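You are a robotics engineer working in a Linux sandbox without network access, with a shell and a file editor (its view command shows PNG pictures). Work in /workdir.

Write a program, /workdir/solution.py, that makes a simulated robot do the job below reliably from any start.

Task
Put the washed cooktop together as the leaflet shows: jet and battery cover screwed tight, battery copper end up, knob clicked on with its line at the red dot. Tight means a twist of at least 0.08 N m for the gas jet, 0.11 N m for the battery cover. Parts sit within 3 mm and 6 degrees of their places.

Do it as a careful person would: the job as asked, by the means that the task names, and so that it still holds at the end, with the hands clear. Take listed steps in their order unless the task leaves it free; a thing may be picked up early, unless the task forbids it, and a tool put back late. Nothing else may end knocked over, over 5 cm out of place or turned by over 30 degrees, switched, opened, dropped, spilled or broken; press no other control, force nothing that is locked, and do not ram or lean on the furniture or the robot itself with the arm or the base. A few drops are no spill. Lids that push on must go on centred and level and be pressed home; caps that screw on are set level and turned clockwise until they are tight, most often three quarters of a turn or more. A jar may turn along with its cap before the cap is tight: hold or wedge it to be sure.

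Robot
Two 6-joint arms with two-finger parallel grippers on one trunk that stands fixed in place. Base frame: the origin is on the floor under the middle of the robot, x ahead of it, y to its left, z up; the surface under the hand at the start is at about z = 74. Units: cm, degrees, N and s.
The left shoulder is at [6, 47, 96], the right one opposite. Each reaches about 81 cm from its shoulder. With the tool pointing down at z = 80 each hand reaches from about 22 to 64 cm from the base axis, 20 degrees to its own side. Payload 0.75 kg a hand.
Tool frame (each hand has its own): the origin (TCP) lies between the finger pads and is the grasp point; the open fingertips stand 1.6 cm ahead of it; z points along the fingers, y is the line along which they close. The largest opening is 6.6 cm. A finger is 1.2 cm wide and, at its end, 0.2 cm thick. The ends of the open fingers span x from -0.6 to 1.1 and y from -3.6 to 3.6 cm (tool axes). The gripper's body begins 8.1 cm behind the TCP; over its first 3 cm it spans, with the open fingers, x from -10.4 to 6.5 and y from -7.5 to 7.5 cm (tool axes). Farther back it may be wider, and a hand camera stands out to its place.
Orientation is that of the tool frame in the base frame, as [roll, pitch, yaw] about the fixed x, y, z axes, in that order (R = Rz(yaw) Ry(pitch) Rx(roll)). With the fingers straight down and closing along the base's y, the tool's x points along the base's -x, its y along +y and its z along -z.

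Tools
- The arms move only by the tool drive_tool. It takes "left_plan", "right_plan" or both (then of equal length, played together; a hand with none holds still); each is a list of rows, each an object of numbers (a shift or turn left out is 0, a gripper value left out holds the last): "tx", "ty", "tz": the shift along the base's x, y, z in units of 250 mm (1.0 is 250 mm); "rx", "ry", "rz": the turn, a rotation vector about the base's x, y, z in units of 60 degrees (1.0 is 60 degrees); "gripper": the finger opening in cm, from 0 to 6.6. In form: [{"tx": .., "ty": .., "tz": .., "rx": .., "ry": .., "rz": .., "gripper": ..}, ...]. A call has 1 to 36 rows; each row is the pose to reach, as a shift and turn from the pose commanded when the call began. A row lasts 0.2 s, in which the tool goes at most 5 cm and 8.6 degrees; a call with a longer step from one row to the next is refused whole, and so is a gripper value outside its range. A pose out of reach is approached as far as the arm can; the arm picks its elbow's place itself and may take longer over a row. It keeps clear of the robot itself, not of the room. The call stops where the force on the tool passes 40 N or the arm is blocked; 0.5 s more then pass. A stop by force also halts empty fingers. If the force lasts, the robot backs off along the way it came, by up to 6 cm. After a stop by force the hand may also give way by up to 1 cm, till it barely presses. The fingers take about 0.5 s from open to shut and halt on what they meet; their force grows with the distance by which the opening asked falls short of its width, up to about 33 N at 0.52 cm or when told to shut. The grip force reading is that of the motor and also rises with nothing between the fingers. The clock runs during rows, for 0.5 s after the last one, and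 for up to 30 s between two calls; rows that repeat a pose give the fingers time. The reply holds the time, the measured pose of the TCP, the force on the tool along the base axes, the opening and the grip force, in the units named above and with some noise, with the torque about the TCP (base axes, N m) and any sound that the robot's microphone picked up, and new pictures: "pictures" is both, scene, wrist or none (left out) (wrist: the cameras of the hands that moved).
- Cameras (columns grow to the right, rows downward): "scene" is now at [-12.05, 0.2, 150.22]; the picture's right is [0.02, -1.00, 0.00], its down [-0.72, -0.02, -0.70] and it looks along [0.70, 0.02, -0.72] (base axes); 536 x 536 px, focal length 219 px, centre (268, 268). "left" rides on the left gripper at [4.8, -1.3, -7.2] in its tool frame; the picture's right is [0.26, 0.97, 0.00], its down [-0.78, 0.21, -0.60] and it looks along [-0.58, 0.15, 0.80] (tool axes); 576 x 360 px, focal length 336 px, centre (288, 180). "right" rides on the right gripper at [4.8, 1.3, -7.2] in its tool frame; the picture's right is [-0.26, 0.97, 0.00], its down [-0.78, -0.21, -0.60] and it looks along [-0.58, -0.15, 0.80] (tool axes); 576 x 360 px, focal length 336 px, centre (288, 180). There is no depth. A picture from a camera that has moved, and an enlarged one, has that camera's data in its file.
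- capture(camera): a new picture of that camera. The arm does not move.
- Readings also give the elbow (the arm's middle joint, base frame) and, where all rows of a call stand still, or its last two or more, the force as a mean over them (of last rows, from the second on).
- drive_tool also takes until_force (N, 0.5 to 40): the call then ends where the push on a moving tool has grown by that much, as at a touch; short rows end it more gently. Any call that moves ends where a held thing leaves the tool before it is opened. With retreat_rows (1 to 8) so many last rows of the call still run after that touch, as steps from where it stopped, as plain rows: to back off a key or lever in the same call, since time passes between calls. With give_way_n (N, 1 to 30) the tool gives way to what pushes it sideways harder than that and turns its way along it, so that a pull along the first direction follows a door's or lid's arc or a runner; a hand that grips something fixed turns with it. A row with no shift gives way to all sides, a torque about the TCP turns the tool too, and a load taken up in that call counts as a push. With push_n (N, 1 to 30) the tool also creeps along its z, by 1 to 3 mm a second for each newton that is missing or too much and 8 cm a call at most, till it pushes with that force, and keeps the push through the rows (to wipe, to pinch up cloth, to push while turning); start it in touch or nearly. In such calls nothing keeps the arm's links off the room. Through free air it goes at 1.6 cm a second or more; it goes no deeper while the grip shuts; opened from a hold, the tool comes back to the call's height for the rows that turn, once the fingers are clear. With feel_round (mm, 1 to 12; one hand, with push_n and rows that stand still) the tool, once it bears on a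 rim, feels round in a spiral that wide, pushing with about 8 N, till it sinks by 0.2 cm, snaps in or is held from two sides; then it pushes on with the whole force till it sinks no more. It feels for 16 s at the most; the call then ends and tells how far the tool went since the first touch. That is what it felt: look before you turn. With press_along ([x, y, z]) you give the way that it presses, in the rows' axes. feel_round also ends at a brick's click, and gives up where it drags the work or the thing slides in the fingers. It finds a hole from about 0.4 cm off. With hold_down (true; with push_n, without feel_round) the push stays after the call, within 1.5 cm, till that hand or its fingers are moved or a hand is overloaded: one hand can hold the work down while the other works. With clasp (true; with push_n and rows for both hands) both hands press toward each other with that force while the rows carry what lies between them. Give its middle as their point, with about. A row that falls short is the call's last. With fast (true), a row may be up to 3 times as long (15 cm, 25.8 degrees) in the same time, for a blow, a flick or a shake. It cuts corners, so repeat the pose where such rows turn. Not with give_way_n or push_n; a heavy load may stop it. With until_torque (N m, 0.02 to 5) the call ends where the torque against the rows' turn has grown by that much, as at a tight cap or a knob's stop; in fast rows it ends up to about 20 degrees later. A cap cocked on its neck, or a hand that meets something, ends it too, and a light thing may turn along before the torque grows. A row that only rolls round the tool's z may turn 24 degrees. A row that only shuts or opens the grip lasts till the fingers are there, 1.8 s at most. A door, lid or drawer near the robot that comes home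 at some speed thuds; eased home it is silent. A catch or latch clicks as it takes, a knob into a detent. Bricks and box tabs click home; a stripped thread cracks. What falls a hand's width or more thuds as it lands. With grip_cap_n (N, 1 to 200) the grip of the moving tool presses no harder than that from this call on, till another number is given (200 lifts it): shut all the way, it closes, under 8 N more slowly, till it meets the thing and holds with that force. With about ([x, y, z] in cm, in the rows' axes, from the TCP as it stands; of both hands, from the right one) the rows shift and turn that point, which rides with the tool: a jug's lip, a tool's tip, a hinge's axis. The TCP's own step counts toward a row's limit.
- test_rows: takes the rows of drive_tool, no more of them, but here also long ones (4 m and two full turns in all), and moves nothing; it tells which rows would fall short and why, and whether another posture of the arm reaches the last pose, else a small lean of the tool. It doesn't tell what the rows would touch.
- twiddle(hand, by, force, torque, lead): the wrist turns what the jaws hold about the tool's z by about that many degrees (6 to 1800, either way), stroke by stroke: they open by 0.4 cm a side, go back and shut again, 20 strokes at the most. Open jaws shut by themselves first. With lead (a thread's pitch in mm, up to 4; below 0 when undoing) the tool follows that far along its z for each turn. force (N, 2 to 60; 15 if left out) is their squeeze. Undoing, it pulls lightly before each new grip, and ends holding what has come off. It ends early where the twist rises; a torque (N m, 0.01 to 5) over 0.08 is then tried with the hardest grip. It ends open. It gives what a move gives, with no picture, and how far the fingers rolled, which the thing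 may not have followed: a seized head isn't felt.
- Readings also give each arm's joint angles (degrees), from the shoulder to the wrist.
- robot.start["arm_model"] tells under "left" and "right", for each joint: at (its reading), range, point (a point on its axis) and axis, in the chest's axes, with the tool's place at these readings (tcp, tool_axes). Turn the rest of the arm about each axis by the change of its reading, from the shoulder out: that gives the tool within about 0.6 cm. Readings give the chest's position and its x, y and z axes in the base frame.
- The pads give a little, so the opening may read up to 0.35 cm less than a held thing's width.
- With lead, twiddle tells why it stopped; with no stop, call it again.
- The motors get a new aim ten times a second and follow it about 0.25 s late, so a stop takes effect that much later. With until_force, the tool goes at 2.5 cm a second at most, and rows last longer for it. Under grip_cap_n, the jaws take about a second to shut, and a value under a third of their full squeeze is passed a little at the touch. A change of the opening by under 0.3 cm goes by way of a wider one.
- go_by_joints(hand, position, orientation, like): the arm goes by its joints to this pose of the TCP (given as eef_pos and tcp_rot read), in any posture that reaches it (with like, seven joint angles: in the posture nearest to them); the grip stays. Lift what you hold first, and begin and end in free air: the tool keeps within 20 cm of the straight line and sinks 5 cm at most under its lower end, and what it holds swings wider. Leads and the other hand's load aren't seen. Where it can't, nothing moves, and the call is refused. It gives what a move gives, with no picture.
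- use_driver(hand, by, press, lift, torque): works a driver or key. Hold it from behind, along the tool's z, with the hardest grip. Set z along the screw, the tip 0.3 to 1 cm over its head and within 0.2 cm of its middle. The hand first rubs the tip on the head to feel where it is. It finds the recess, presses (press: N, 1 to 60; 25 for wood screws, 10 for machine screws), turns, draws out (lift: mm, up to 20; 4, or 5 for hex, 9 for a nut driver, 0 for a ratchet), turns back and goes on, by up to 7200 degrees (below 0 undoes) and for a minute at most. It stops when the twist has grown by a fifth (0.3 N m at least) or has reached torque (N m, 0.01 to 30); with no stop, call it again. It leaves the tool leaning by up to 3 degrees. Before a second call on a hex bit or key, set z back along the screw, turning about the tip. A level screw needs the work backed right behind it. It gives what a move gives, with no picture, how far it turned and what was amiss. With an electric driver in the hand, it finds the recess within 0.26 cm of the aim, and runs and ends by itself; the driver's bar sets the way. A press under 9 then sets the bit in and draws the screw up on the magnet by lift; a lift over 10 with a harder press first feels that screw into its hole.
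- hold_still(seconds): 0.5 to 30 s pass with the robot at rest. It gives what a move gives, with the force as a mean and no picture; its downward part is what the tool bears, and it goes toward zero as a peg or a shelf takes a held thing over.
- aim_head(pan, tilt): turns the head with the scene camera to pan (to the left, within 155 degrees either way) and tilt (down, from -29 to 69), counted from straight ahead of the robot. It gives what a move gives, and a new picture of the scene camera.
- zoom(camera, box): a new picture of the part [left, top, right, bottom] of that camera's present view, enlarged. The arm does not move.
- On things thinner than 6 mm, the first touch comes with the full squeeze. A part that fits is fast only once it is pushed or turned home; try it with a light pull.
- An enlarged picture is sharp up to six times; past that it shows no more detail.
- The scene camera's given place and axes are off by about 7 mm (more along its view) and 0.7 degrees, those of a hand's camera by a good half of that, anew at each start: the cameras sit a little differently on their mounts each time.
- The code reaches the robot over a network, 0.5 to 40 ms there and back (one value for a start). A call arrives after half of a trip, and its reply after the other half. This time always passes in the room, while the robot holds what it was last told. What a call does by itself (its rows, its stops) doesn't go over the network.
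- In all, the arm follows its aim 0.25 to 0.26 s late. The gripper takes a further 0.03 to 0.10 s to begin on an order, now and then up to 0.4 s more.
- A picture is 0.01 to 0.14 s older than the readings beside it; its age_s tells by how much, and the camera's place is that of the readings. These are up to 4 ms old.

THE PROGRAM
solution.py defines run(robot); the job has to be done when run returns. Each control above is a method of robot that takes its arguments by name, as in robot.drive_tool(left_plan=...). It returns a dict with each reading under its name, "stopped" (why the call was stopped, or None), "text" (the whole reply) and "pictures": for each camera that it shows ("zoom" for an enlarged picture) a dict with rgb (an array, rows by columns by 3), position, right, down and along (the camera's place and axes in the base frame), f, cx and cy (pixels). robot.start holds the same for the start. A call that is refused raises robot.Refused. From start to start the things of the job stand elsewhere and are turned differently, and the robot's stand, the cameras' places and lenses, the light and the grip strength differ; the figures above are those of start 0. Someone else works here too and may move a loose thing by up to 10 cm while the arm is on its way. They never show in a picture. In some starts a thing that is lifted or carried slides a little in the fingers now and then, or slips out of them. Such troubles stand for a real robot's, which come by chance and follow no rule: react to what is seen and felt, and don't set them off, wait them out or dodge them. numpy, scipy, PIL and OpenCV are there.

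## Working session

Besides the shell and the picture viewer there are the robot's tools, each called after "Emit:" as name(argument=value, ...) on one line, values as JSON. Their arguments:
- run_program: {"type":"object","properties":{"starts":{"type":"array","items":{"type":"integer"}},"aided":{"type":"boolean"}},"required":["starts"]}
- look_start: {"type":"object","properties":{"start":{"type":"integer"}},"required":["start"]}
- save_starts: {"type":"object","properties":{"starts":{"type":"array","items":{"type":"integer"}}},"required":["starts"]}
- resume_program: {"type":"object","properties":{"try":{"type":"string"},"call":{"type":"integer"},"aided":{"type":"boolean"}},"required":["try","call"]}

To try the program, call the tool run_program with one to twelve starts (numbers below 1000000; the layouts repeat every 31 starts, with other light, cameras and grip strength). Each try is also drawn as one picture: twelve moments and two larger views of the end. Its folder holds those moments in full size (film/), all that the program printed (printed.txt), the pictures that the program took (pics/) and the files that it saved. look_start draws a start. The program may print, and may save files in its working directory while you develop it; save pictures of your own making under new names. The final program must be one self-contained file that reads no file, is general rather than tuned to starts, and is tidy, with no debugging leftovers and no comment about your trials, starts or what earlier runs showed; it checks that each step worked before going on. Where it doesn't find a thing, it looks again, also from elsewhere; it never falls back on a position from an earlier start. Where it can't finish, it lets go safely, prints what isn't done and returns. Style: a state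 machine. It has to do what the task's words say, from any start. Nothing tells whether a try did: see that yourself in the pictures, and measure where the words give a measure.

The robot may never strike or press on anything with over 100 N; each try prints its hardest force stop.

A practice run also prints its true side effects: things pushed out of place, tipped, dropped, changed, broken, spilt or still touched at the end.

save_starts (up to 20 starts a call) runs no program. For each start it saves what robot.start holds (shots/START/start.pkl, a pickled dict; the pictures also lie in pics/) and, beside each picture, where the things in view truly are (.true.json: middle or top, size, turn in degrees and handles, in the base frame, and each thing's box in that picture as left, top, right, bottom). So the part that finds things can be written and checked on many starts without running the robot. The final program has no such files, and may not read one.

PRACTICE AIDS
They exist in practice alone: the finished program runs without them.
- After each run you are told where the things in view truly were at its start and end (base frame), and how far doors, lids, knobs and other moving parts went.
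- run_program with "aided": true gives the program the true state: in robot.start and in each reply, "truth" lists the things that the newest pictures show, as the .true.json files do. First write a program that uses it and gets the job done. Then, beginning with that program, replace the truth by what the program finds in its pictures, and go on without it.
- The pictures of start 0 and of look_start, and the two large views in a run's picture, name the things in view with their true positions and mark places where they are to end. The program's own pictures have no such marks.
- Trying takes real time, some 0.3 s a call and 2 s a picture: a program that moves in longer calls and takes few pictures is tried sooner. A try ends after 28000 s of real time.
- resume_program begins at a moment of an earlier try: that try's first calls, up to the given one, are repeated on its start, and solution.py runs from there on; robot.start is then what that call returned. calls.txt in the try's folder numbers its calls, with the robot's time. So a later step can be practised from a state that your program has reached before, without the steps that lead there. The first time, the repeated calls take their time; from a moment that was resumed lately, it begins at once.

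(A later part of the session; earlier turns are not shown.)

```bash
cd /workdir; cat src/d_vision.py src/f_calib.py
```

```text
# ---------------------------------------------------------------- pictures

DIRECTIONS = 8
COLOURS = ["dark", "brass", "copper", "blue", "white", "cream", "wood"]
FINE = 0.2      # the step of a close search
NO_SHIFT = np.zeros((1, 3))
CONTRAST = {CUP: 0.55, GUARD: 0.8}      # these have fainter edges than the other parts


def ramp(x, zero, one):
    return np.clip((x - zero) / (one - zero), 0, 1)


def given_place(picture):
    axes = np.column_stack([picture["right"], picture["down"], picture["along"]])
    return pose(Rotation.from_matrix(axes).as_matrix(), picture["position"])


class View:
    """A picture with its camera's pose, how that shows plain steel, and the robot's body then."""

    def __init__(self, picture, place, steel=None, body=()):
        self.picture, self.rgb = picture, np.asarray(picture["rgb"])
        self.f, self.middle = picture["f"], np.array([picture["cx"], picture["cy"]])
        self.size = np.array(self.rgb.shape[1::-1])
        self.place, self.steel, self.body = place, steel, body

    def lightened(self):
        """The same view without its maps, which take up much memory."""
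        return View(self.picture, self.place, self.steel, self.body)

    @cached_property
    def halved(self):
        even = self.rgb[:self.size[1] // 2 * 2, :self.size[0] // 2 * 2].astype(np.float32)
        rgb = cv2.resize(even, None, fx=0.5, fy=0.5, interpolation=cv2.INTER_AREA)
        cx, cy = self.middle / 2
        return View(dict(rgb=rgb, f=self.f / 2, cx=cx, cy=cy), self.place, self.steel, self.body)

    def coarsened(self, point, step):
        """The view, shrunk till a step at that point is about three pixels long."""
        fine = step > 4 * self.pixel_size(point) and self.size.min() > 80
        return self.halved.coarsened(point, step) if fine else self

    @property
    def eye(self):
        return self.place[:3, 3]

    def carry(self, move):
        """Moves the view along with a thing in it that has moved since."""
        self.place, self.body = move @ self.place, [thing.at(move @ thing.pose) for thing in self.body]

    def project(self, points):
        p = (points - self.eye) @ self.place[:3, :3]
        return self.middle + self.f * p[..., :2] / np.maximum(p[..., 2:], 1e-3)

    def rays(self, pixels):
        flat = (np.asarray(pixels, float) - self.middle) / self.f
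        return np.concatenate([flat, np.ones_like(flat[..., :1])], -1) @ self.place[:3, :3].T

    def on_level(self, pixels, z):
        rays = self.rays(pixels)
        return self.eye + rays * (z - self.eye[2]) / np.minimum(rays[..., 2:], -1e-3)

    def shows(self, points, border=3):
        pixels = self.project(points)
        return ((pixels > border) & (pixels < self.size - border)).all(-1)

    def hides(self, points, things):
        return hidden(self.eye, points, [*things, *self.body])

    def pixel_size(self, point):
        return norm(point - self.eye) / self.f

    def read(self, image, pixels, *layer):
        x, y = np.moveaxis(np.clip(pixels, 0, self.size - 1).astype(int), -1, 0)
        return image[(*layer, y, x)]

    def blurred(self, sigma):
        return cv2.GaussianBlur(self.rgb.astype(np.float32), (0, 0), sigma)

    @cached_property
    def smooth(self):
        return self.blurred(0.7)

    @cached_property
    def edge_maps(self):
        """For each direction, how clearly an edge with that normal passes near each pixel."""
        image = np.log(self.blurred(1.0) + 12)
        gx, gy = cv2.Sobel(image, -1, 1, 0) / 8, cv2.Sobel(image, -1, 0, 1) / 8
        xx, xy, yy = (gx * gx).sum(2), (gx * gy).sum(2), (gy * gy).sum(2)
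        maps = []
        for angle in np.arange(DIRECTIONS) * np.pi / DIRECTIONS:
            c, s = float(np.cos(angle)), float(np.sin(angle))
            across = np.maximum(c * c * xx + 2 * c * s * xy + s * s * yy, 0)
            clear = np.maximum(np.sqrt(across) - np.sqrt(np.maximum(xx + yy - across, 0)), 0)
            clear = cv2.dilate(clear / (clear + 0.06), np.ones((3, 3), np.uint8))
            clear = cv2.GaussianBlur(clear, (0, 0), 1.2)
            maps.append(clear - 0.5 * cv2.blur(clear, (25, 25)))
        return np.array(maps, np.float16)

    @cached_property
    def colour_maps(self):
        """For each of COLOURS, how well each pixel goes with it."""
        r, g, b = np.moveaxis(np.log((self.smooth + 4) / (self.steel + 4)), -1, 0)
        red, yellow, light = r - g, g - b, np.maximum(np.maximum(r, g), b)
        return np.array([
            ramp(light, -0.5, -0.85) * ramp(np.abs(yellow), 0.6, 0.3),
            ramp(yellow, 0.4, 0.6) * ramp(red - 0.3 * yellow, 0.22, 0.12),
            ramp(red, 0.33, 0.42) * ramp(red - 0.3 * yellow, 0.12, 0.22),
            ramp(yellow, -0.08, -0.2) * ramp(light, -1.9, -1.5),
            ramp(light, -1.0, -0.6) * ramp(yellow, 0.13, 0.03),
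            ramp(light, -0.8, -0.4) * ramp(np.abs(yellow - 0.1), 0.1, 0.05),
            ramp(np.abs(red - 0.28), 0.15, 0.08) * ramp(np.abs(yellow - 0.31), 0.22, 0.12),
        ], np.float16)

    def covered(self, things, colours):
        """A mask of the pixels that show the robot, a steep face, or a face of some colours."""
        faces, mask = [], np.zeros(self.size[::-1], np.uint8)
        for thing in [*things, *self.body]:
            shape, normals = thing.shape, thing.shape.normals @ thing.pose[:3, :3].T
            points = apply(thing.pose, shape.vertices)[shape.faces]
            shown = ((points - self.eye) @ self.place[:3, 2]).min(1) > 0.5
            shown &= ((self.eye - points[:, 0]) * normals).sum(1) > 0
            covers = (normals[:, 2] < 0.9) | np.isin(shape.colours, colours) | (thing in self.body)
            faces += zip(points[shown, :, 2].max(1), self.project(points[shown]), covers[shown])
        for _, pixels, covers in sorted(faces, key=lambda face: face[0]):
            cv2.fillConvexPoly(mask, pixels.astype(np.int32), int(covers))
        return cv2.dilate(mask, np.ones((5, 5), np.uint8)) > 0

    def edges_near(self, pixels, normals, reach):
        """How far along each normal the four clearest edges lie; infinite where there are fewer."""
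        offsets = np.arange(-reach - 1.5, reach + 1.51, 0.5)
        line = pixels[:, None] + offsets[:, None] * normals[:, None] - 0.5
        sideways = normals[:, None, ::-1] * (1.5, -1.5)
        colours = sum(cv2.remap(self.smooth, (line + k * sideways).astype(np.float32), None,
                                cv2.INTER_LINEAR, borderMode=cv2.BORDER_REPLICATE)
                      for k in (-1, 0, 1)) / 3
        slope = norm(colours[:, 4:] - colours[:, :-4]) / 3.46
        before, here, after = slope[:, :-2], slope[:, 1:-1], slope[:, 2:]
        strength = here / (colours[:, 3:-3].mean(2) + 25) * ((here > before) & (here >= after))
        found = offsets[3:-3] + (before - after) / np.minimum(before - 2 * here + after, -1e-9) / 4
        best = np.argsort(-strength, 1)[:, :4]
        found, strength = np.take_along_axis(found, best, 1), np.take_along_axis(strength, best, 1)
        return np.where(strength > np.maximum(0.012, strength[:, :1] / 4), found, np.inf)


def outline(view, thing, others, count):
    """Points on the thing's edges that the view shows, with their normals in the picture."""
    ends, faces, sharp = thing.shape.edges
    eye = apply(inverse(thing.pose), view.eye)
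    facing = (thing.shape.normals[faces] * (eye - ends[:, :1])).sum(2) > 0
    rim = facing[:, 0] != facing[:, 1]
    ends = apply(thing.pose, ends[rim | (sharp & facing[:, 0])])
    lengths = view.f * norm(unit(ends[:, 1] - view.eye) - unit(ends[:, 0] - view.eye))
    total = np.r_[0, np.cumsum(lengths)]
    marks = np.arange(1.0, total[-1], max(total[-1] / (5 * count), 2.0))
    edge = np.searchsorted(total, marks) - 1
    along = ends[edge, 1] - ends[edge, 0]
    points = ends[edge, 0] + along * ((marks - total[edge]) / lengths[edge])[:, None]
    keep = np.flatnonzero(view.shows(points))
    keep = keep[::len(keep) // (2 * count) + 1]
    keep = keep[~view.hides(points[keep], [thing, *others])]
    points, along = points[keep], along[keep]
    tangent = unit(view.project(points + 1e-3 * along) - view.project(points))
    return points, tangent[:, ::-1] * (-1, 1)


def surface(view, thing, others):
    """Points on the thing's surface that the view shows, their colours, and the share not hidden."""
    points, faces = thing.shape.skin
    points, normals = apply(thing.pose, points), thing.shape.normals[faces] @ thing.pose[:3, :3].T
    facing = np.flatnonzero((normals * unit(view.eye - points)).sum(1) > 0.3)
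    facing = facing[~hidden(view.eye, points[facing], [thing])]
    shown = facing[view.shows(points[facing])]
    shown = shown[~view.hides(points[shown], others)]
    return points[shown], thing.shape.colours[faces[shown]], len(shown) / max(len(facing), 1)


@dataclass
class Fit:
    pose: np.ndarray
    agreement: float        # the share of the visible outline that lies on edges in the pictures
    information: np.ndarray


def refine(thing, views, others, spread, frame=None, reaches=(6, 4, 3, 2)):
    """Moves a thing till its edges lie on those in the pictures.

    `spread` is how far it is expected to be off, as a shift and a turn in `frame`.
    """
    frame = pose(at=thing.pose[:3, 3]) if frame is None else frame
    prior = np.diag(1 / np.square(spread))
    moved, fit = np.zeros(6), Fit(thing.pose, 0.0, np.zeros((6, 6)))
    for reach in reaches:
        slopes, offsets = [], []
        for view in views:
            points, normals = outline(view, thing.at(fit.pose), others, 200)
            if len(points) < 8:
                continue
            p = apply(inverse(view.place), points)
            slope = np.c_[normals, -(normals * p[:, :2]).sum(1) / p[:, 2]] * view.f / p[:, 2:]
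            slope = slope @ view.place[:3, :3].T @ frame[:3, :3]
            arms = apply(inverse(frame), points) - moved[:3]
            slopes.append(np.c_[slope, np.radians(np.cross(arms, slope))])
            offsets.append(view.edges_near(view.project(points), normals, reach))
        if not slopes:
            break
        slopes, offsets = np.concatenate(slopes), np.minimum(np.concatenate(offsets), 1e3)
        step = np.zeros(6)
        for scale in np.geomspace(max(reach / 1.5, 1), max(reach / 5, 0.8), 8):
            misses = offsets - (slopes @ step)[:, None]
            misses = np.take_along_axis(misses, np.abs(misses).argmin(1)[:, None], 1)[:, 0]
            weighted = slopes.T / (1 + (misses / scale) ** 2) ** 2 / 9
            information = weighted @ slopes
            step += np.linalg.solve(information + prior, weighted @ misses - prior @ (moved + step))
        moved += step
        fit = Fit(frame @ from_twist(moved) @ inverse(frame) @ thing.pose,
                  float(np.mean(np.abs(misses) < 1.2)), information)
    return fit


def edge_scores(view, thing, others, shifts, count=60):
    """For each shift of the thing, how well its outline meets edges in the picture."""
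    points, normals = outline(view, thing, others, count)
    if len(points) < 8:
        return np.zeros(len(shifts))
    layer = np.round(np.arctan2(normals[:, 1], normals[:, 0]) / np.pi * DIRECTIONS).astype(int)
    pixels = view.project(points + shifts[:, None])
    return view.read(view.edge_maps, pixels, layer % DIRECTIONS).mean(1, float).clip(0)


def likeness(views, thing, others, step, shifts=NO_SHIFT):
    """For each shift of the thing, how well the views go with its edges and its colours."""
    total, shares = np.zeros(len(shifts)), 0
    for view in views:
        view = view.coarsened(thing.centre, step)
        points, colours, share = surface(view, thing, others)
        fits, weights = 0, 0
        for layer, colour in enumerate(COLOURS):
            coloured = points[colours == colour]
            if len(coloured):
                pixels = view.project(coloured[::len(coloured) // 40 + 1] + shifts[:, None])
                fits += len(coloured) ** 0.5 * view.read(view.colour_maps, pixels, layer).mean(1, float)
                weights += len(coloured) ** 0.5
        if weights:
            total += share * edge_scores(view, thing, others, shifts) * fits / weights
            shares += share
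    return total / max(shares, 0.5) / CONTRAST.get(thing.shape, 1)


def snap(views, guesses, others, reach, spread, frame=None, step=None):
    """The thing as it goes best with the views, and how well, starting from several guesses.

    Each guess is tried at shifts of up to `reach`, along the axes of `frame` that are free to move.
    """
    step = step or guesses[0].shape.radius / 8
    axes = np.eye(3) if frame is None else frame[:3, :3]
    shifts = corners(*[steps(limit, step) for limit in reach]) @ axes.T
    ranked = []
    for guess in guesses:
        scores = likeness(views, guess, others, step, shifts)
        ranked.append((scores.max(), guess.at(pose(at=shifts[scores.argmax()]) @ guess.pose)))
    ranked.sort(key=lambda pair: -pair[0])
    results = []
    for score, thing in ranked[:6]:
        if score < 0.7 * ranked[0][0]:
            break
        widest = np.clip(step / min(view.pixel_size(thing.centre) for view in views), 3, 16)
        reaches = np.round(np.geomspace(widest, 2, 4 if widest < 8 else 6))
        fit = refine(thing, views, others, spread, frame, reaches)
        thing = thing.at(fit.pose)
        results.append((thing, np.sqrt(fit.agreement * likeness(views, thing, others, step / 2)[0])))
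    return max(results, key=lambda pair: pair[1])


def confirm(views, thing, others, reach, spread, frame=None):
    """As `snap`, for a thing whose pose is nearly known: a shift needs good evidence."""
    near, far = (snap(views, [thing], others, limits, spread, frame, FINE) for limits in ((0, 0, 0), reach))
    return far if far[1] > near[1] + 0.05 else near


def line_up(view, thing, angle, spread):
    """Fits a large thing in one view whose camera may be turned by up to `angle` from its pose."""
    middle = view.eye + view.place[:3, 2] * norm(thing.centre - view.eye)
    frame, distance = pose(view.place[:3, :3], middle), norm(middle - view.eye)
    across = steps(distance * np.radians(angle), 3 * distance / view.f)
    shifts = corners(across, across, [0]) @ frame[:3, :3].T
    best = (-1, None)
    for roll, depth in product(steps(angle / 2, 2.5), steps(angle / 4, 1.2)):
        T = frame @ shift(z=depth) @ turn(2, roll) @ inverse(frame) @ thing.pose
        scores = edge_scores(view, thing.at(T), [], shifts, 100)
        if scores.max() > best[0]:
            best = (scores.max(), pose(at=shifts[scores.argmax()]) @ T)
    return refine(thing.at(best[1]), [view], [], spread, reaches=(12, 8, 6, 4, 3, 2))


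def register(view, landmark, others, point):
    """Corrects a view's pose by a known thing that it shows round a point; tells how well that went."""
    fit = refine(landmark, [view], others, [0.15, 0.15, 0.15, 0.3, 0.3, 0.3], pose(at=point))
    view.place = landmark.pose @ inverse(fit.pose) @ view.place
    return fit.agreement


def plate_colour(view, cooktop):
    points = apply(cooktop, corners(np.linspace(-17, 10, 14), np.linspace(-11, 11, 12), [0.02]))
    points = points[view.shows(points)]
    return np.median(view.read(view.smooth, view.project(points[~view.hides(points, [])])), 0)


# ---------------------------------------------------------------- calibration

# How far an arm's joint zeros, camera mount and footing are expected to be off.
ARM_ERRORS = np.array([2.5] * 6 + [0.4] * 3 + [0.35] * 3 + [0.1, 0.1, 0.3, 0.3, 0.3, 0.1])
# Views of the cooktop that tell those errors apart: azimuth, lean, roll, distance.
CALIBRATION_VIEWS = [(0, 10, 0, 26), (0, 10, 50, 20), (-45, 45, 50, 36), (45, 45, 50, 36),
                     (45, 45, 100, 27), (45, 30, -50, 27), (0, 10, -100, 20), (0, 45, -100, 36),
                     (-45, 45, -100, 27)]


def viewpoint(arm, target, azimuth, lean, roll, distance, radius=0.0):
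    """The tool pose that has a target in view just beyond the fingertips.

    The azimuth counts from the way from the shoulder to the target, positive towards the middle.
    """
    T = leaning(heading(target - arm.chain.shoulder) - arm.outward * azimuth, lean)
    T = T @ turn(2, -arm.outward * roll)
    ray = unit(np.array([0, max(radius / distance - 0.47, -0.3), 1]))
    return pose(at=target - apply(T @ arm.mount, distance * ray)) @ T


@dataclass
class Sighting:
    """The cooktop as a hand camera saw it from one posture."""
    arm: Arm
    q: np.ndarray
    seen: np.ndarray
    weights: np.ndarray


def calibrate(arms, sightings, cooktop):
    """Sets the arms' errors that fit the sightings; returns the cooktop's pose and the misfits."""

    def unpack(x):
        for arm, errors in zip(arms, x[3:].reshape(len(arms), -1)):
            arm.set_errors(errors)
        return displaced(cooktop, np.array([x[0], x[1], 0, 0, 0, x[2]]))

    def misfits(x):
        T = unpack(x)
        return np.array([s.weights @ difference(s.arm.tool_at(s.q) @ s.arm.mount @ s.seen, T)
                         for s in sightings])

    spread = np.r_[3.0, 3.0, 3.0, np.tile(ARM_ERRORS, len(arms))]
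    x = least_squares(lambda x: np.r_[misfits(x).ravel(), x / spread], np.zeros(len(spread)),
                      loss="soft_l1", f_scale=2.0, x_scale=spread, max_nfev=30).x
    return unpack(x), norm(misfits(x))
```

```bash
cd /workdir; cat src/e_arm.py
```

```text
# ---------------------------------------------------------------- arms

JOINT_LOW = np.array([-170, -98, 28, -168, 6, -168])
JOINT_HIGH = np.array([170, 70.1, 165, 168, 121, 168])
JOINT_PLAY = np.array([0.08, 0.80, 0.22, 0.16, 0.16, 0.16])   # a joint trails its command by this
JOINT_SAG = np.array([0, -1.0, -0.4, 0, 0, 0])                # and rests this far beyond it
JOINT_SWEEP = np.array([1.0, 1.0, 0.7, 0.3, 0.35, 0.15])      # cm that the hand moves for a degree
WIDEST = 6.6


class Trouble(Exception):
    """A step did not go as it should."""


class Chain:
    """The kinematics of an arm, as its motors reckon them."""

    def __init__(self, model, chest):
        points = np.array(model["point"])
        self.shoulder = points[1] + chest
        self.upper, self.fore = norm(points[3] - points[1]), norm(points[5] - points[3])
        self.hand = norm(np.array(model["tcp"]) - points[5])
        self.crook = np.degrees(np.arccos(np.clip(self.fore / self.upper, 0, 1)))

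    def links(self, q):
        """The poses of the upper arm, the forearm and the tool, each with z along it."""
        upper = pose(at=self.shoulder) @ turn(2, q[0]) @ turn(1, q[1] + self.crook)
        fore = upper @ shift(z=self.upper) @ turn(1, q[2] - self.crook)
        tool = fore @ shift(z=self.fore) @ turn(2, q[3]) @ turn(1, q[4]) @ turn(2, q[5])
        return upper, fore, tool @ shift(z=self.hand)

    def tool(self, q):
        return self.links(q)[2]

    def joints(self, T):
        wrist = T[:3, 3] - self.hand * T[:3, 2] - self.shoulder
        a, b = self.upper, self.fore
        bend = np.arccos(np.clip((wrist @ wrist - a * a - b * b) / (2 * a * b), -1, 1))
        drop = np.arctan2(norm(wrist[:2]), wrist[2]) - np.arctan2(b * np.sin(bend), a + b * np.cos(bend))
        swing, drop, bend = heading(wrist), np.degrees(drop), np.degrees(bend)
        M = (turn(2, swing) @ turn(1, drop + bend)).T @ T
        rest = np.arctan2(M[1, 2], M[0, 2]), np.arccos(min(M[2, 2], 1)), np.arctan2(M[2, 1], -M[2, 0])
        return np.r_[swing, drop - self.crook, bend + self.crook, np.degrees(rest)]


def allowed(q):
    return bool(((q >= JOINT_LOW) & (q <= JOINT_HIGH)).all())


def taken_up(lag, ways):
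    """The lags of joints that turn in some directions: at least their play."""
    return np.where((ways * JOINT_PLAY - lag) * ways > 0, ways * JOINT_PLAY, lag)


def unloaded(lag):
    return np.clip(lag, -1.25 * JOINT_PLAY, 1.25 * JOINT_PLAY)


class Arm:
    """One arm with its hand and camera. Its poses are true ones, by way of its calibration."""

    def __init__(self, rig, side):
        self.rig, self.side = rig, side
        self.outward = 1 if side == "left" else -1
        self.chain = Chain(rig.reply["arm_model"][side], np.array(rig.reply["chest position"]))
        self.palm = palm_shape(-self.outward)
        picture = rig.reply["pictures"][side]
        self.given_mount = inverse(self.read_pose()) @ given_place(picture)
        self.lens = {key: picture[key] for key in ("f", "cx", "cy")}
        self.aim = self.q       # the posture that the arm would settle in if it had no play
        self.steel = None
        self.shunned = []       # tool poses in which the present step has had trouble
        self.set_errors(np.zeros(18))
        self.parked = self.joints_for(shift(30, 46 * self.outward, 104) @ leaning(0, 10))

    def set_errors(self, errors):
        """Takes on errors of the joints' zeros, of the camera's mount and of the arm's footing."""
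        at = pose(at=self.chain.shoulder)
        self.zeros, self.mount = errors[:6], self.given_mount @ from_twist(errors[6:12])
        self.footing = at @ from_twist(errors[12:]) @ inverse(at)

    def reading(self, name):
        return self.rig.reply[f"{self.side}_{name}"]

    def read_pose(self):
        turned = Rotation.from_euler("xyz", self.reading("tcp_rot"), degrees=True)
        return pose(turned.as_matrix(), self.reading("eef_pos"))

    @property
    def q(self):
        return self.chain.joints(self.read_pose())

    @property
    def opening(self):
        return float(np.clip(self.reading("grip_width"), 0, WIDEST))

    @property
    def tool(self):
        return self.tool_at(self.q)

    @property
    def is_parked(self):
        return np.abs(self.q - self.parked).max() < 4

    def tool_at(self, q):
        return self.footing @ self.chain.tool(q + self.zeros)

    def joints_for(self, T):
        return self.chain.joints(inverse(self.footing) @ T) - self.zeros

    def reaches(self, T):
        return allowed(self.joints_for(T))

    def fingers(self, T=None, opening=None):
        T = self.tool if T is None else T
        opening = round(self.opening if opening is None else opening, 2)
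        return [Thing(finger_shape(opening), T), Thing(knuckle_shape(opening), T)]

    def body(self, q=None):
        """The arm and its hand as things, but for the fingers."""
        upper, fore, tool = self.chain.links((self.q if q is None else q) + self.zeros)
        return [Thing(shape, self.footing @ T)
                for shape, T in ((self.palm, tool), (LINK, fore), (LINK, upper))]

    def whole(self):
        return self.fingers() + self.body()

    def send(self, shifts, **options):
        """Plays rows, each a shift and turn from the present command, and maybe an opening."""
        scale = dict(tx=25, ty=25, tz=25, rx=60, ry=60, rz=60, gripper=1)
        rows = [{key: float(value / scale[key]) for key, value in zip(scale, row)} for row in shifts]
        return self.rig.call("drive_tool", **{f"{self.side}_plan": rows}, **options)

    def follow(self, path, opening=None, pushing=False, **options):
        """Leads the joints along at most 28 postures, taking up their play on the way.

        With `pushing`, the command stays as far ahead of the arm as it has got by now.
        """
        last, stretch, rows = self.q, np.zeros(6), [np.zeros(6)]
        command = self.chain.tool(self.aim + JOINT_SAG)
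        lag = self.aim - last if pushing else unloaded(self.aim - last)
        for q in path:
            move = np.where(np.abs(q - last) > 0.06, q - last, 0)
            lag = taken_up(lag, np.sign(move))
            last, stretch = last + move, move + stretch * (move * stretch >= 0)
            row = difference(self.chain.tool(q + lag + JOINT_SAG), command)
            count = int(max(norm((row - rows[-1]).reshape(2, 3)) / (4.9, 8.4))) + 1
            rows += list(np.linspace(rows[-1], row, count + 1)[1:])
        rows = [row if opening is None else np.r_[row, opening] for row in rows[1:]]
        reply = self.send(rows + rows[-1:], **options)
        short, way = path[-1] - self.q, np.sign(stretch)
        lag = taken_up(short + lag, way * ((stretch - short) * way > 0.1))
        self.aim = self.q + (-JOINT_SAG if reply["stopped"] else lag if pushing else unloaded(lag))
        return reply["stopped"]

    def relax(self):
        """Takes the command back to where the arm stands, so that no motor pulls."""
        q = self.q
        row = difference(self.chain.tool(q + JOINT_SAG), self.chain.tool(self.aim + JOINT_SAG))
        self.aim = self.q - JOINT_SAG if self.send([row] * 2)["stopped"] else q

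    def move(self, path, opening=None, pushing=False):
        stopped = self.follow(path, opening, pushing)
        if stopped:
            raise Trouble(f"the {self.side} arm was stopped: {stopped}")

    def travel(self, postures, opening=None):
        """Goes through some postures in free air, gathering and losing speed gently."""
        postures = np.array([self.q, *postures])
        fine = np.concatenate([np.linspace(a, b, 16, endpoint=False)
                               for a, b in zip(postures, postures[1:])] + [postures[-1:]])
        tools = [self.chain.tool(q) for q in fine]
        moves = [difference(a, b) for a, b in zip(tools, tools[1:])]
        costs = [max(norm(move[:3]) / 2.8, norm(move[3:]) / 5.5, np.abs(dq).max() / 8.0, 1e-6)
                 for move, dq in zip(moves, np.diff(fine, axis=0))]
        total = np.r_[0, np.cumsum(costs)]
        count = int(total[-1]) + 3
        speeds = np.minimum(np.minimum(np.arange(1, count + 1), np.arange(count, 0, -1)), 2.5)
        marks = np.cumsum(speeds) / speeds.sum() * total[-1]
        path = np.array([np.interp(marks, total, joint) for joint in fine.T]).T
        for piece in np.array_split(path, -(-count // 28)):
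            self.move(piece, opening)

    def slide(self, goal, step=0.7):
        """Takes the tool straight to a pose nearby."""
        start = self.tool
        move = difference(goal, start)
        count = min(int(max(norm(move[:3]) / step, norm(move[3:]) / 3)) + 1, 28)
        self.move([self.joints_for(displaced(start, move * (k + 1) / count)) for k in range(count)])

    def steering(self, tip, shoulder=True):
        """The matrix from a small move of a frame that rides on the tool to the joints' moves.

        The wrist does as much as it can, since it has less play than shoulder and elbow.
        """
        q, here = self.q, self.tool @ tip
        weights = np.diag(1 / np.array([0.03, 0.03, 0.06, 1, 1, 1]))
        slopes = [100 * difference(self.tool_at(q + dq) @ tip, here) for dq in np.eye(6) / 100]
        sparing = np.diag([0, 3 if shoulder else 1000, 2, 0, 0, 0])
        return np.linalg.pinv(np.r_[weights @ np.transpose(slopes), sparing])[:, :6] @ weights

    def nudge(self, wanted, tip, pushing=False, stride=(0, 0, 0)):
        """Makes a small shift and turn of a frame that rides on the tool, and a stride of the arm."""
        whole = self.joints_for(shift(*stride) @ self.tool) - self.q
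        dq = whole + self.steering(tip) @ wanted
        if dq[1] * (self.aim - self.q)[1] < 0 and abs(dq[1]) < 0.17:
            dq = whole + self.steering(tip, shoulder=False) @ wanted
        self.move([self.q + dq], pushing=pushing)

    def circle(self, tip, radius):
        """Takes a frame that rides on the tool round a small level circle, keeping the push."""
        steering = self.steering(tip, shoulder=False)[:, :2]
        ring = [turn(2, angle)[:2, 0] * radius for angle in range(0, 390, 30)] + [np.zeros(2)]
        self.move([self.q + steering @ point for point in ring], pushing=True)

    def settle(self, goal, tip=np.eye(4), within=0.08):
        """Corrects the arm's sag and play till a frame that rides on the tool is at its goal."""
        if norm(difference(goal, self.tool @ tip) / (0.8, 0.8, 0.8, 4, 4, 4)) > 1:
            self.slide(goal @ inverse(tip))
        asked, start = np.zeros(3), self.tool @ tip
        for attempt in range(8):
            error = difference(goal, self.tool @ tip)
            held_up = norm(asked - difference(self.tool @ tip, start)[:3]) > 1.3
            if held_up or norm(error / (1, 1, 2, 25, 25, 25)) < within * (1 + 0.1 * attempt):
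                break
            self.nudge(0.8 * error, tip)
            asked += 0.8 * error[:3]

    def advance(self, goal, tip=np.eye(4), away=UP, mouth=0.0, slack=np.inf):
        """Takes a frame that rides on the tool along a line to its goal, or till it bears on something.

        It stops to centre just before the distance `mouth`, and feels for the way in if it is held
        up by more than `slack`. Returns how far from the goal it stays.
        """
        short, pauses, radii = 0.0, 0, [0.15, 0.25, 0.35]
        for _ in range(80):
            error = difference(goal, self.tool @ tip)
            left, step = -error[:3] @ away, 0.0
            error[:3] += left * away
            if left < 0.06 or short > 0.55 and (left < slack or not radii):
                return left
            if short > 0.55:
                self.circle(tip, radii.pop(0))
            else:
                if 0 < left - mouth < 0.45 and norm(error[:3]) > 0.07 and pauses < 4 * bool(mouth):
                    pauses += 1
                else:
                    step = 0.2 if short > 0.15 else min(left + 0.03, 0.5 if left - mouth > 1.5 else 0.3)
                x, y, z = -step * away
                self.nudge(0.7 * error + (0, 0, z, 0, 0, 0), tip, pushing=True, stride=(x, y, 0))
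            gained = left - difference(self.tool @ tip, goal)[:3] @ away
            short = 0.0 if gained > 0.15 else max(short + step - gained, 0)
        raise Trouble(f"the {self.side} hand makes no headway")

    def swing(self, point, angle, **options):
        """Turns the tool about the upright through a point; tells why it was stopped, if it was."""
        axis, start = pose(at=point), self.tool
        return self.follow([self.joints_for(axis @ turn(2, part) @ inverse(axis) @ start)
                            for part in np.linspace(0, angle, int(abs(angle) / 5) + 2)[1:]], **options)

    def grip(self, opening):
        for _ in range(3):
            stopped = self.send([[0, 0, 0, 0, 0, 0, opening]] * 2)["stopped"]
            if stopped:
                self.aim = self.q - JOINT_SAG
            elif self.opening > opening - 0.3:
                return
        raise Trouble(f"the {self.side} hand's fingers are held up")

    def look(self, target=None, radius=None):
        """A picture of the hand's camera, enlarged round a target if there is one."""
        return self.rig.look(self.side, self.lens, lambda: self.tool @ self.mount, self.steel,
                             target, radius)


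class Rig:
    """The robot, and the newest readings that it gave."""

    def __init__(self, robot):
        self.robot, self.reply, self.sounds = robot, dict(robot.start), []
        self.left, self.right = Arm(self, "left"), Arm(self, "right")
        self.arms = (self.left, self.right)

    def other(self, arm):
        return self.left if arm is self.right else self.right

    def call(self, control, **arguments):
        try:
            reply = getattr(self.robot, control)(**arguments)
        except self.robot.Refused as refusal:
            raise Trouble(f"the robot refused: {refusal}")
        self.reply.update(reply)
        self.sounds += re.findall(r"\w+", " ".join(re.findall(r"heard: (.*)", reply["text"])))
        return reply

    def look(self, camera, lens, place, steel, target=None, radius=None):
        """A view by a camera, enlarged round a target if a radius is given."""
        box = None
        if radius:
            p = apply(inverse(place()), target)
            middle = np.array([lens["cx"], lens["cy"]])
            share = max(lens["f"] * radius * norm(p) / p[2] ** 2 / middle[1], 1 / 6)
            if p[2] > 0 and share < 0.9:
                half = middle * share
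                at = np.clip(middle + lens["f"] * p[:2] / p[2], half, 2 * middle - half)
                box = [round(float(edge), 2) for edge in np.r_[at - half, at + half]]
        if box:
            picture = self.call("zoom", camera=camera, box=box)["pictures"]["zoom"]
        else:
            picture = self.call("capture", camera=camera)["pictures"][camera]
        return View(picture, place(), steel, self.left.whole() + self.right.whole())
```

```bash
cd /workdir; cat src/g_scene.py
```

```text
# ---------------------------------------------------------------- what stands on the table

ON_A_LEVEL = np.array([2, 2, 0.01, 0.01, 0.01, 10])    # how far a thing that stands flat may be off
LYING_LOOSE = np.array([1, 1, 0.15, 5, 5, 15])         # and one that may lean on something
PROPPED = np.array([0.6, 0.6, 0.6, 10, 10, 10])        # and one that may lie on something
JUST_SEEN = np.array([0.12, 0.12, 0.05, 1, 1, 1.5])     # and one that was measured a moment ago
CLEAR, LIKELY, FAINT = 0.56, 0.42, 0.33     # scores that tell a part: sought, expected, just seen


def resting(shape, rest, place):
    """The shape in one of its rests, with its middle over a place, at every heading that matters."""
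    alike = shape.round and abs(rest[2, 2]) > 0.99
    middle = apply(rest, shape.centre)
    rest = shift(-middle[0], -middle[1]) @ rest
    return [Thing(shape, pose(at=place) @ turn(2, angle) @ rest)
            for angle in ([0] if alike else range(0, 360, 30 if shape is CAP else 15))]


def upended(part):
    return part.at(part.pose @ shift(z=2 * part.shape.centre[2]) @ turn(0, 180))


def lookalikes(part):
    """The part turned and upended in the ways that leave its axis where it is."""
    angles = [0] if part.shape.round else range(0, 360, 90)
    return [twin.at(twin.pose @ turn(2, angle)) for twin in (part, upended(part)) for angle in angles]


def doubt(part, others):
    """How much less a match is worth for being sunk in the other things or afloat over them."""
    return 0.3 * max(abs(gaps_to(others, part.probes, 1).min()) - 0.25, 0)


def patches(view, shape, others):
    """How well each pixel goes with a shape's colours, and where other things could account for it."""
    colours = [colour for colour in COLOURS[:4] if colour in shape.colours] or ["white", "grey"]
    patch = view.colour_maps[np.isin(COLOURS, colours)].sum(0, np.float32)
    return patch, view.covered(others, colours)


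class Cloud:
    """For each cell of a box, how well several views agree that a part of some shape is there."""

    def __init__(self, views, shape, others, low, high, cell):
        self.shape, self.low, self.cell = shape, np.array(low), cell
        axes = [np.arange(*ends, cell) for ends in zip(low, high)]
        self.points = np.stack(np.meshgrid(*axes, indexing="ij"), -1).reshape(-1, 3)
        total, count = np.log(0.4), 0.7
        for view in views:
            patch, taken = patches(view, shape, others)
            pixels = view.project(self.points)
            telling = view.shows(self.points) & ~view.read(taken, pixels)
            total, count = total + telling * np.log(view.read(patch, pixels) + 0.05), count + telling
        values = np.exp(total / count) * (count > 1)
        bright = np.flatnonzero(values > 0.15)
        values[bright] *= gaps_to(others, self.points[bright], 0.1) > -0.1
        self.values = values.reshape([len(axis) for axis in axes])

    def guesses(self, count):
        """Poses of the part, unlike each other, in which it lies best within the cloud."""
        shape, chance = self.shape, np.random.default_rng(0)
        field = np.pad(gaussian_filter(self.values, 0.8) - 0.6 * gaussian_filter(self.values, 4), 1)
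        probes = chance.permutation(shape.probes)[:48]
        weights = field[1:-1, 1:-1, 1:-1].ravel().clip(1e-4) ** 2
        turns = Rotation.from_quat(chance.normal(size=(30000, 4)))
        places = self.points[chance.choice(len(weights), len(turns), p=weights / weights.sum())]
        places += turns.apply(shape.centre - chance.choice(probes, len(turns)))
        for scatter in (12, 8, 5, 3, 0):
            axes = turns.as_matrix()
            cells = (places[:, None] + (probes - shape.centre) @ axes.transpose(0, 2, 1) - self.low) / self.cell
            cells = np.clip(cells + 1.5, 0, np.array(field.shape) - 1).astype(int)
            order = np.argsort(-field[tuple(cells.T)].mean(0))[:3000]
            marks = np.c_[places / shape.radius, axes[..., 2], axes[..., 0] * (not shape.round)]
            best = []
            while len(order) and len(best) < count:
                best.append(order[0])
                order = order[norm(marks[order] - marks[order[0]]) > 0.4]
            if not scatter:
                return [Thing(shape, pose(axes[k], places[k]) @ shift(*-shape.centre)) for k in best]
            best = np.repeat(best, 100)
            jolts = chance.normal(size=(len(best), 6)) * np.radians(scatter)
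            turns = Rotation.from_rotvec(jolts[:, 3:]) * turns[best]
            places = places[best] + jolts[:, :3] * shape.radius / 2


def find_on_level(view, shape, place, reach, yaws, others=()):
    """Looks for a large thing that stands somewhere round a place, by its edges alone."""
    step = 3 * view.pixel_size(place[:3, 3])
    shifts = corners(steps(reach[0], step), steps(reach[1], step), [0])
    best = (0, place)
    for yaw in yaws:
        T = place @ turn(2, yaw)
        scores = edge_scores(view, Thing(shape, T), others, shifts, 100)
        if scores.max() > best[0]:
            best = (scores.max(), pose(at=shifts[scores.argmax()]) @ T)
    return refine(Thing(shape, best[1]), [view], others, ON_A_LEVEL, reaches=(8, 6, 4, 3, 2))


class Scene:
    """The things on the table, as far as they are known."""

    def __init__(self, cooktop):
        self.cooktop = Thing(COOKTOP, cooktop)
        self.trays = []
        self.furniture = [Thing(TABLE, shift(z=TABLE_TOP)), Thing(TRUNK, np.eye(4))]
        self.loose, self.fitted = [], []
        self.mistaken = []      # the latest sightings that a closer look did not bear out
        self.backdrop = []      # the head's first views, each with the things that were there then

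    @property
    def things(self):
        foot = Thing(COOKTOP_FOOT, self.cooktop.pose)
        return [self.cooktop, foot, *self.trays, *self.furniture, *self.loose, *self.fitted]

    def without(self, part):
        return [thing for thing in self.things if thing is not part]

    def place_of(self, step):
        return self.cooktop.pose @ step.place

    def rise_for(self, part):
        """How far a part has to go straight up to be free of what is round it."""
        return 4.0 if part.shape in (SUPPORT, BATTERY) else 2.5

    def floor(self, point):
        """The height of the level that a thing at this point stands on."""
        x, y, _ = apply(inverse(self.cooktop.pose), point)
        if -18.5 < x < 11.5 and abs(y) < 12.5:
            return self.cooktop.pose[2, 3]
        for tray in self.trays:
            x, y, _ = apply(inverse(tray.pose), point)
            if abs(x) < 16 and abs(y) < 15.5:
                return TABLE_TOP + TRAY_FLOOR
        return TABLE_TOP

    def free_spots(self, shape, side):
        """Level places with room for a part, on one side of the cooktop or on it, the best first."""
        grid = list(corners(np.arange(-16, 13, 2), side * np.arange(20, 54, 2), [0]))
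        grid = apply(self.cooktop.pose, grid + ([(-14, 0, 0)] if shape.radius < 4 else []))
        grid[:, 2] = [self.floor(point) for point in grid]
        ring = np.array([turn(2, angle)[:3, 0] for angle in range(0, 360, 20)])
        radii = np.arange(0.5, shape.radius + 6)
        points = grid[:, None, None] + radii[:, None, None] * ring + 0.8 * UP
        free = gaps_to(self.things, points.reshape(-1, 3), 1).reshape(points.shape[:3]).min(2) > 0.6
        room = np.cumprod(free, 1).sum(1) - shape.radius
        spots = []
        for k in np.argsort(norm(grid[:, :2] - (42, 30 * side)) / 10 - room):
            if room[k] > 0.5 and all(norm(grid[k] - spot) > 7 for spot in spots):
                spots.append(grid[k])
        return spots[:6]

    def spots(self, view, shape):
        """The strength and the place of the patches of a shape's colour that nothing accounts for."""
        patch, taken = patches(view, shape, self.things)
        points = view.on_level(np.stack(np.meshgrid(*map(np.arange, view.size)), -1), TABLE_TOP)
        x, y, _ = np.moveaxis(apply(inverse(self.cooktop.pose), points), -1, 0)
        usual = 0
        for old, things in self.backdrop:
            was, known = patches(old, shape, things)
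            was = cv2.dilate(was * ~known, np.ones((3, 3), np.uint8))
            usual = np.maximum(usual, old.read(was, old.project(points)) * old.shows(points, 0))
        patch = (patch - 0.85 * usual).clip(0) * ~taken * ((x > -23.5) & (x < 40) & (y > -62) & (y < 68))
        size = shape.radius / view.pixel_size(view.on_level(view.size / 2, TABLE_TOP))
        density = cv2.GaussianBlur(patch.astype(np.float32), (0, 0), min(size / 2, 30))
        spots = []
        while len(spots) < 8 and density.max() > 0.06:
            _, strength, _, pixel = cv2.minMaxLoc(density)
            cv2.circle(density, pixel, int(1.2 * size) + 2, 0, -1)
            for level in (self.cooktop.pose[2, 3], TABLE_TOP + TRAY_FLOOR):
                point = view.on_level(pixel, level + min(shape.centre[2], 2.5))
                if abs(self.floor(point) - level) < 1:
                    spots.append((strength, np.r_[point[:2], self.floor(point)]))
        return spots

    def likely_places(self, views, shape):
        """The places of the spots in several views, each once, the strongest first."""
        spots, places = [spot for view in views for spot in self.spots(view, shape)], []
        for _, place in sorted(spots, key=lambda spot: -spot[0]):
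            if all(norm(place - other) > 4 for other in places):
                places.append(place)
        return places

    def search(self, view, shape):
        """The best match for an upright part of this shape in a view, and its likeness."""
        others, best = self.things, (None, 0.0)
        rests = [rest for rest in shape.rests if tilt(rest) < 40]
        reach = (0.8 * shape.radius + 0.3,) * 2 + (0,)
        for _, place in self.spots(view, shape):
            near = [thing for thing in others
                    if thing.shape.radius > 10 or norm(thing.centre - place) < 25]
            guesses = [guess for rest in rests for guess in resting(shape, rest, place)]
            thing, score = snap([view], guesses, near, reach, ON_A_LEVEL)
            if score > best[1] and self.has_room_for(thing, self.mistaken):
                best = (thing, score)
        return best

    def has_room_for(self, part, barred=(), overlap=0.6):
        taken = self.loose + self.fitted + [thing for thing in barred if thing.shape is part.shape]
        gaps = gaps_to(taken, part.probes, 1)
        clear = gaps.min() > -0.3 and np.mean(gaps < 0.15) < 0.25
        return clear and gaps_to(self.things, part.probes, 1).min() > -overlap

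    def hunt(self, views, shape, others, place):
        """The best match for a part that lies in any position round a place, and its likeness."""
        reach = 1.5 * shape.radius + 1
        low, high = np.maximum(place - reach, (-np.inf, -np.inf, TABLE_TOP)), place + reach
        views = [view for view in views if view.shows(place, -40)] or views
        guesses = Cloud(views, shape, others, low, high, shape.radius / 10).guesses(40)
        reach = np.full(3, shape.radius / 4)
        rough = [snap(views, guesses[k::4], others, reach, PROPPED) for k in range(4)]
        rough += [snap(views, [twin], others, reach, PROPPED)
                  for part, _ in rough for twin in lookalikes(part)[1:] if doubt(twin, others) < 0.5]
        best, _ = max(rough, key=lambda match: match[1] - doubt(match[0], others))
        return confirm(views, best, others, (0.2, 0.2, 0.2), PROPPED)

    def look_closer(self, views, part):
        """A part as close views show it, and how well; it may lie otherwise than was thought."""
        shape, others, matches = part.shape, self.without(part), []
        floor = np.r_[part.centre[:2], self.floor(part.centre)]

        def consider(guess, reach, unusual=False):
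            thing, score = confirm(views, guess, others, (reach, reach, 0), LYING_LOOSE)
            score -= doubt(thing, others) + 0.04 * (unusual or tilt(thing.pose) > 40)
            matches.append((thing, score))
            matches.sort(key=lambda match: -match[1])

        consider(part, 1.0)
        for rest in shape.rests:
            if matches[0][1] < CLEAR or shape in (CAP, KNOB) and tilt(rest) < 40:
                guesses = resting(shape, rest, floor)
                consider(snap(views, guesses, others, (1, 1, 0), LYING_LOOSE)[0], 0.6)
        if matches[0][1] < CLEAR:
            consider(self.hunt(views, shape, others, part.centre)[0], 0.2, unusual=True)
        part, score = matches[0]
        if shape is RING and tilt(part.pose) > 90:      # it is the same either way up
            part = upended(part)
        return part, score

    def find_cooktop(self, view, others=()):
        """Follows the cooktop, with what is fitted to it; tells whether it has been moved."""
        old = self.cooktop.pose
        fit = find_on_level(view, COOKTOP, old, (11, 11), steps(9, 3), [*self.fitted, *others])
        moved = fit.agreement > 0.6 and norm(difference(fit.pose, old) / (1, 1, 1, 4, 4, 4)) > 0.15
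        if moved:
            self.cooktop = self.cooktop.at(fit.pose)
            self.fitted = [part.at(fit.pose @ inverse(old) @ part.pose) for part in self.fitted]
        return moved

    def find_furniture(self, wide, left, right):
        """Finds the trays, the leaflet and the wall in the head's views."""
        on_table = shift(z=-PLATE_HEIGHT) @ self.cooktop.pose
        self.trays, self.furniture = [], self.furniture[:2]
        for view, shape, y in ((left, TRAY, 31), (right, RACK_TRAY, -31)):
            fit = find_on_level(view, shape, on_table @ shift(-4, y), (12, 10), steps(15, 2.5), self.things)
            self.trays += [Thing(shape, fit.pose)] if fit.agreement > 0.4 else []
        fit = find_on_level(wide, LEAFLET, on_table @ shift(24), (14, 14), steps(24, 2), self.things)
        self.furniture += [Thing(LEAFLET, fit.pose)] if fit.agreement > 0.6 else []
        fit = find_on_level(wide, TABLE_EDGE, on_table @ shift(15, -66), (0, 12), steps(9, 1), self.things)
        self.furniture += [Thing(WALL, fit.pose @ shift(y=3))] if fit.agreement > 0.4 else []

    @property
    def racked(self):
        """The pan supports as they would stand in their rack."""
        racks = [tray.pose for tray in self.trays if tray.shape is RACK_TRAY]
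        return [Thing(SUPPORT, rack @ slot) for rack, slot in product(racks, RACK_SLOTS)]

    def find_expected(self, views, guesses):
        """Adds those of some guessed parts that the views bear out."""
        for guess in guesses:
            others = self.things + [other for other in guesses if norm(other.centre - guess.centre) > 2]
            if self.has_room_for(guess, self.mistaken, 1.0):
                part, score = max((snap([view], [guess], others, (0.4, 0.4, 0), (.3, .3, .01, 1, 1, 2), step=0.3)
                                   for view in views), key=lambda match: match[1])
                self.loose += [part] if score > CLEAR - 0.1 else []

    def find_parts(self, views, wanted):
        """Adds what the views show of the wanted shapes, standing upright, the clearest first."""

        def search(shape):
            return max((self.search(view, shape) for view in views),
                       key=lambda match: match[1], default=(None, 0))

        wanted = list(wanted)
        for shapes in ([GUARD], set(wanted) - {GUARD}):
            matches = {shape: search(shape) for shape in shapes if shape in wanted}
            while matches:
                shape = max(matches, key=lambda shape: matches[shape][1])
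                part, score = matches.pop(shape)
                if score < CLEAR:
                    break
                if self.has_room_for(part):
                    self.loose.append(part)
                    wanted.remove(shape)
                if shape in wanted:
                    matches[shape] = search(shape)
```

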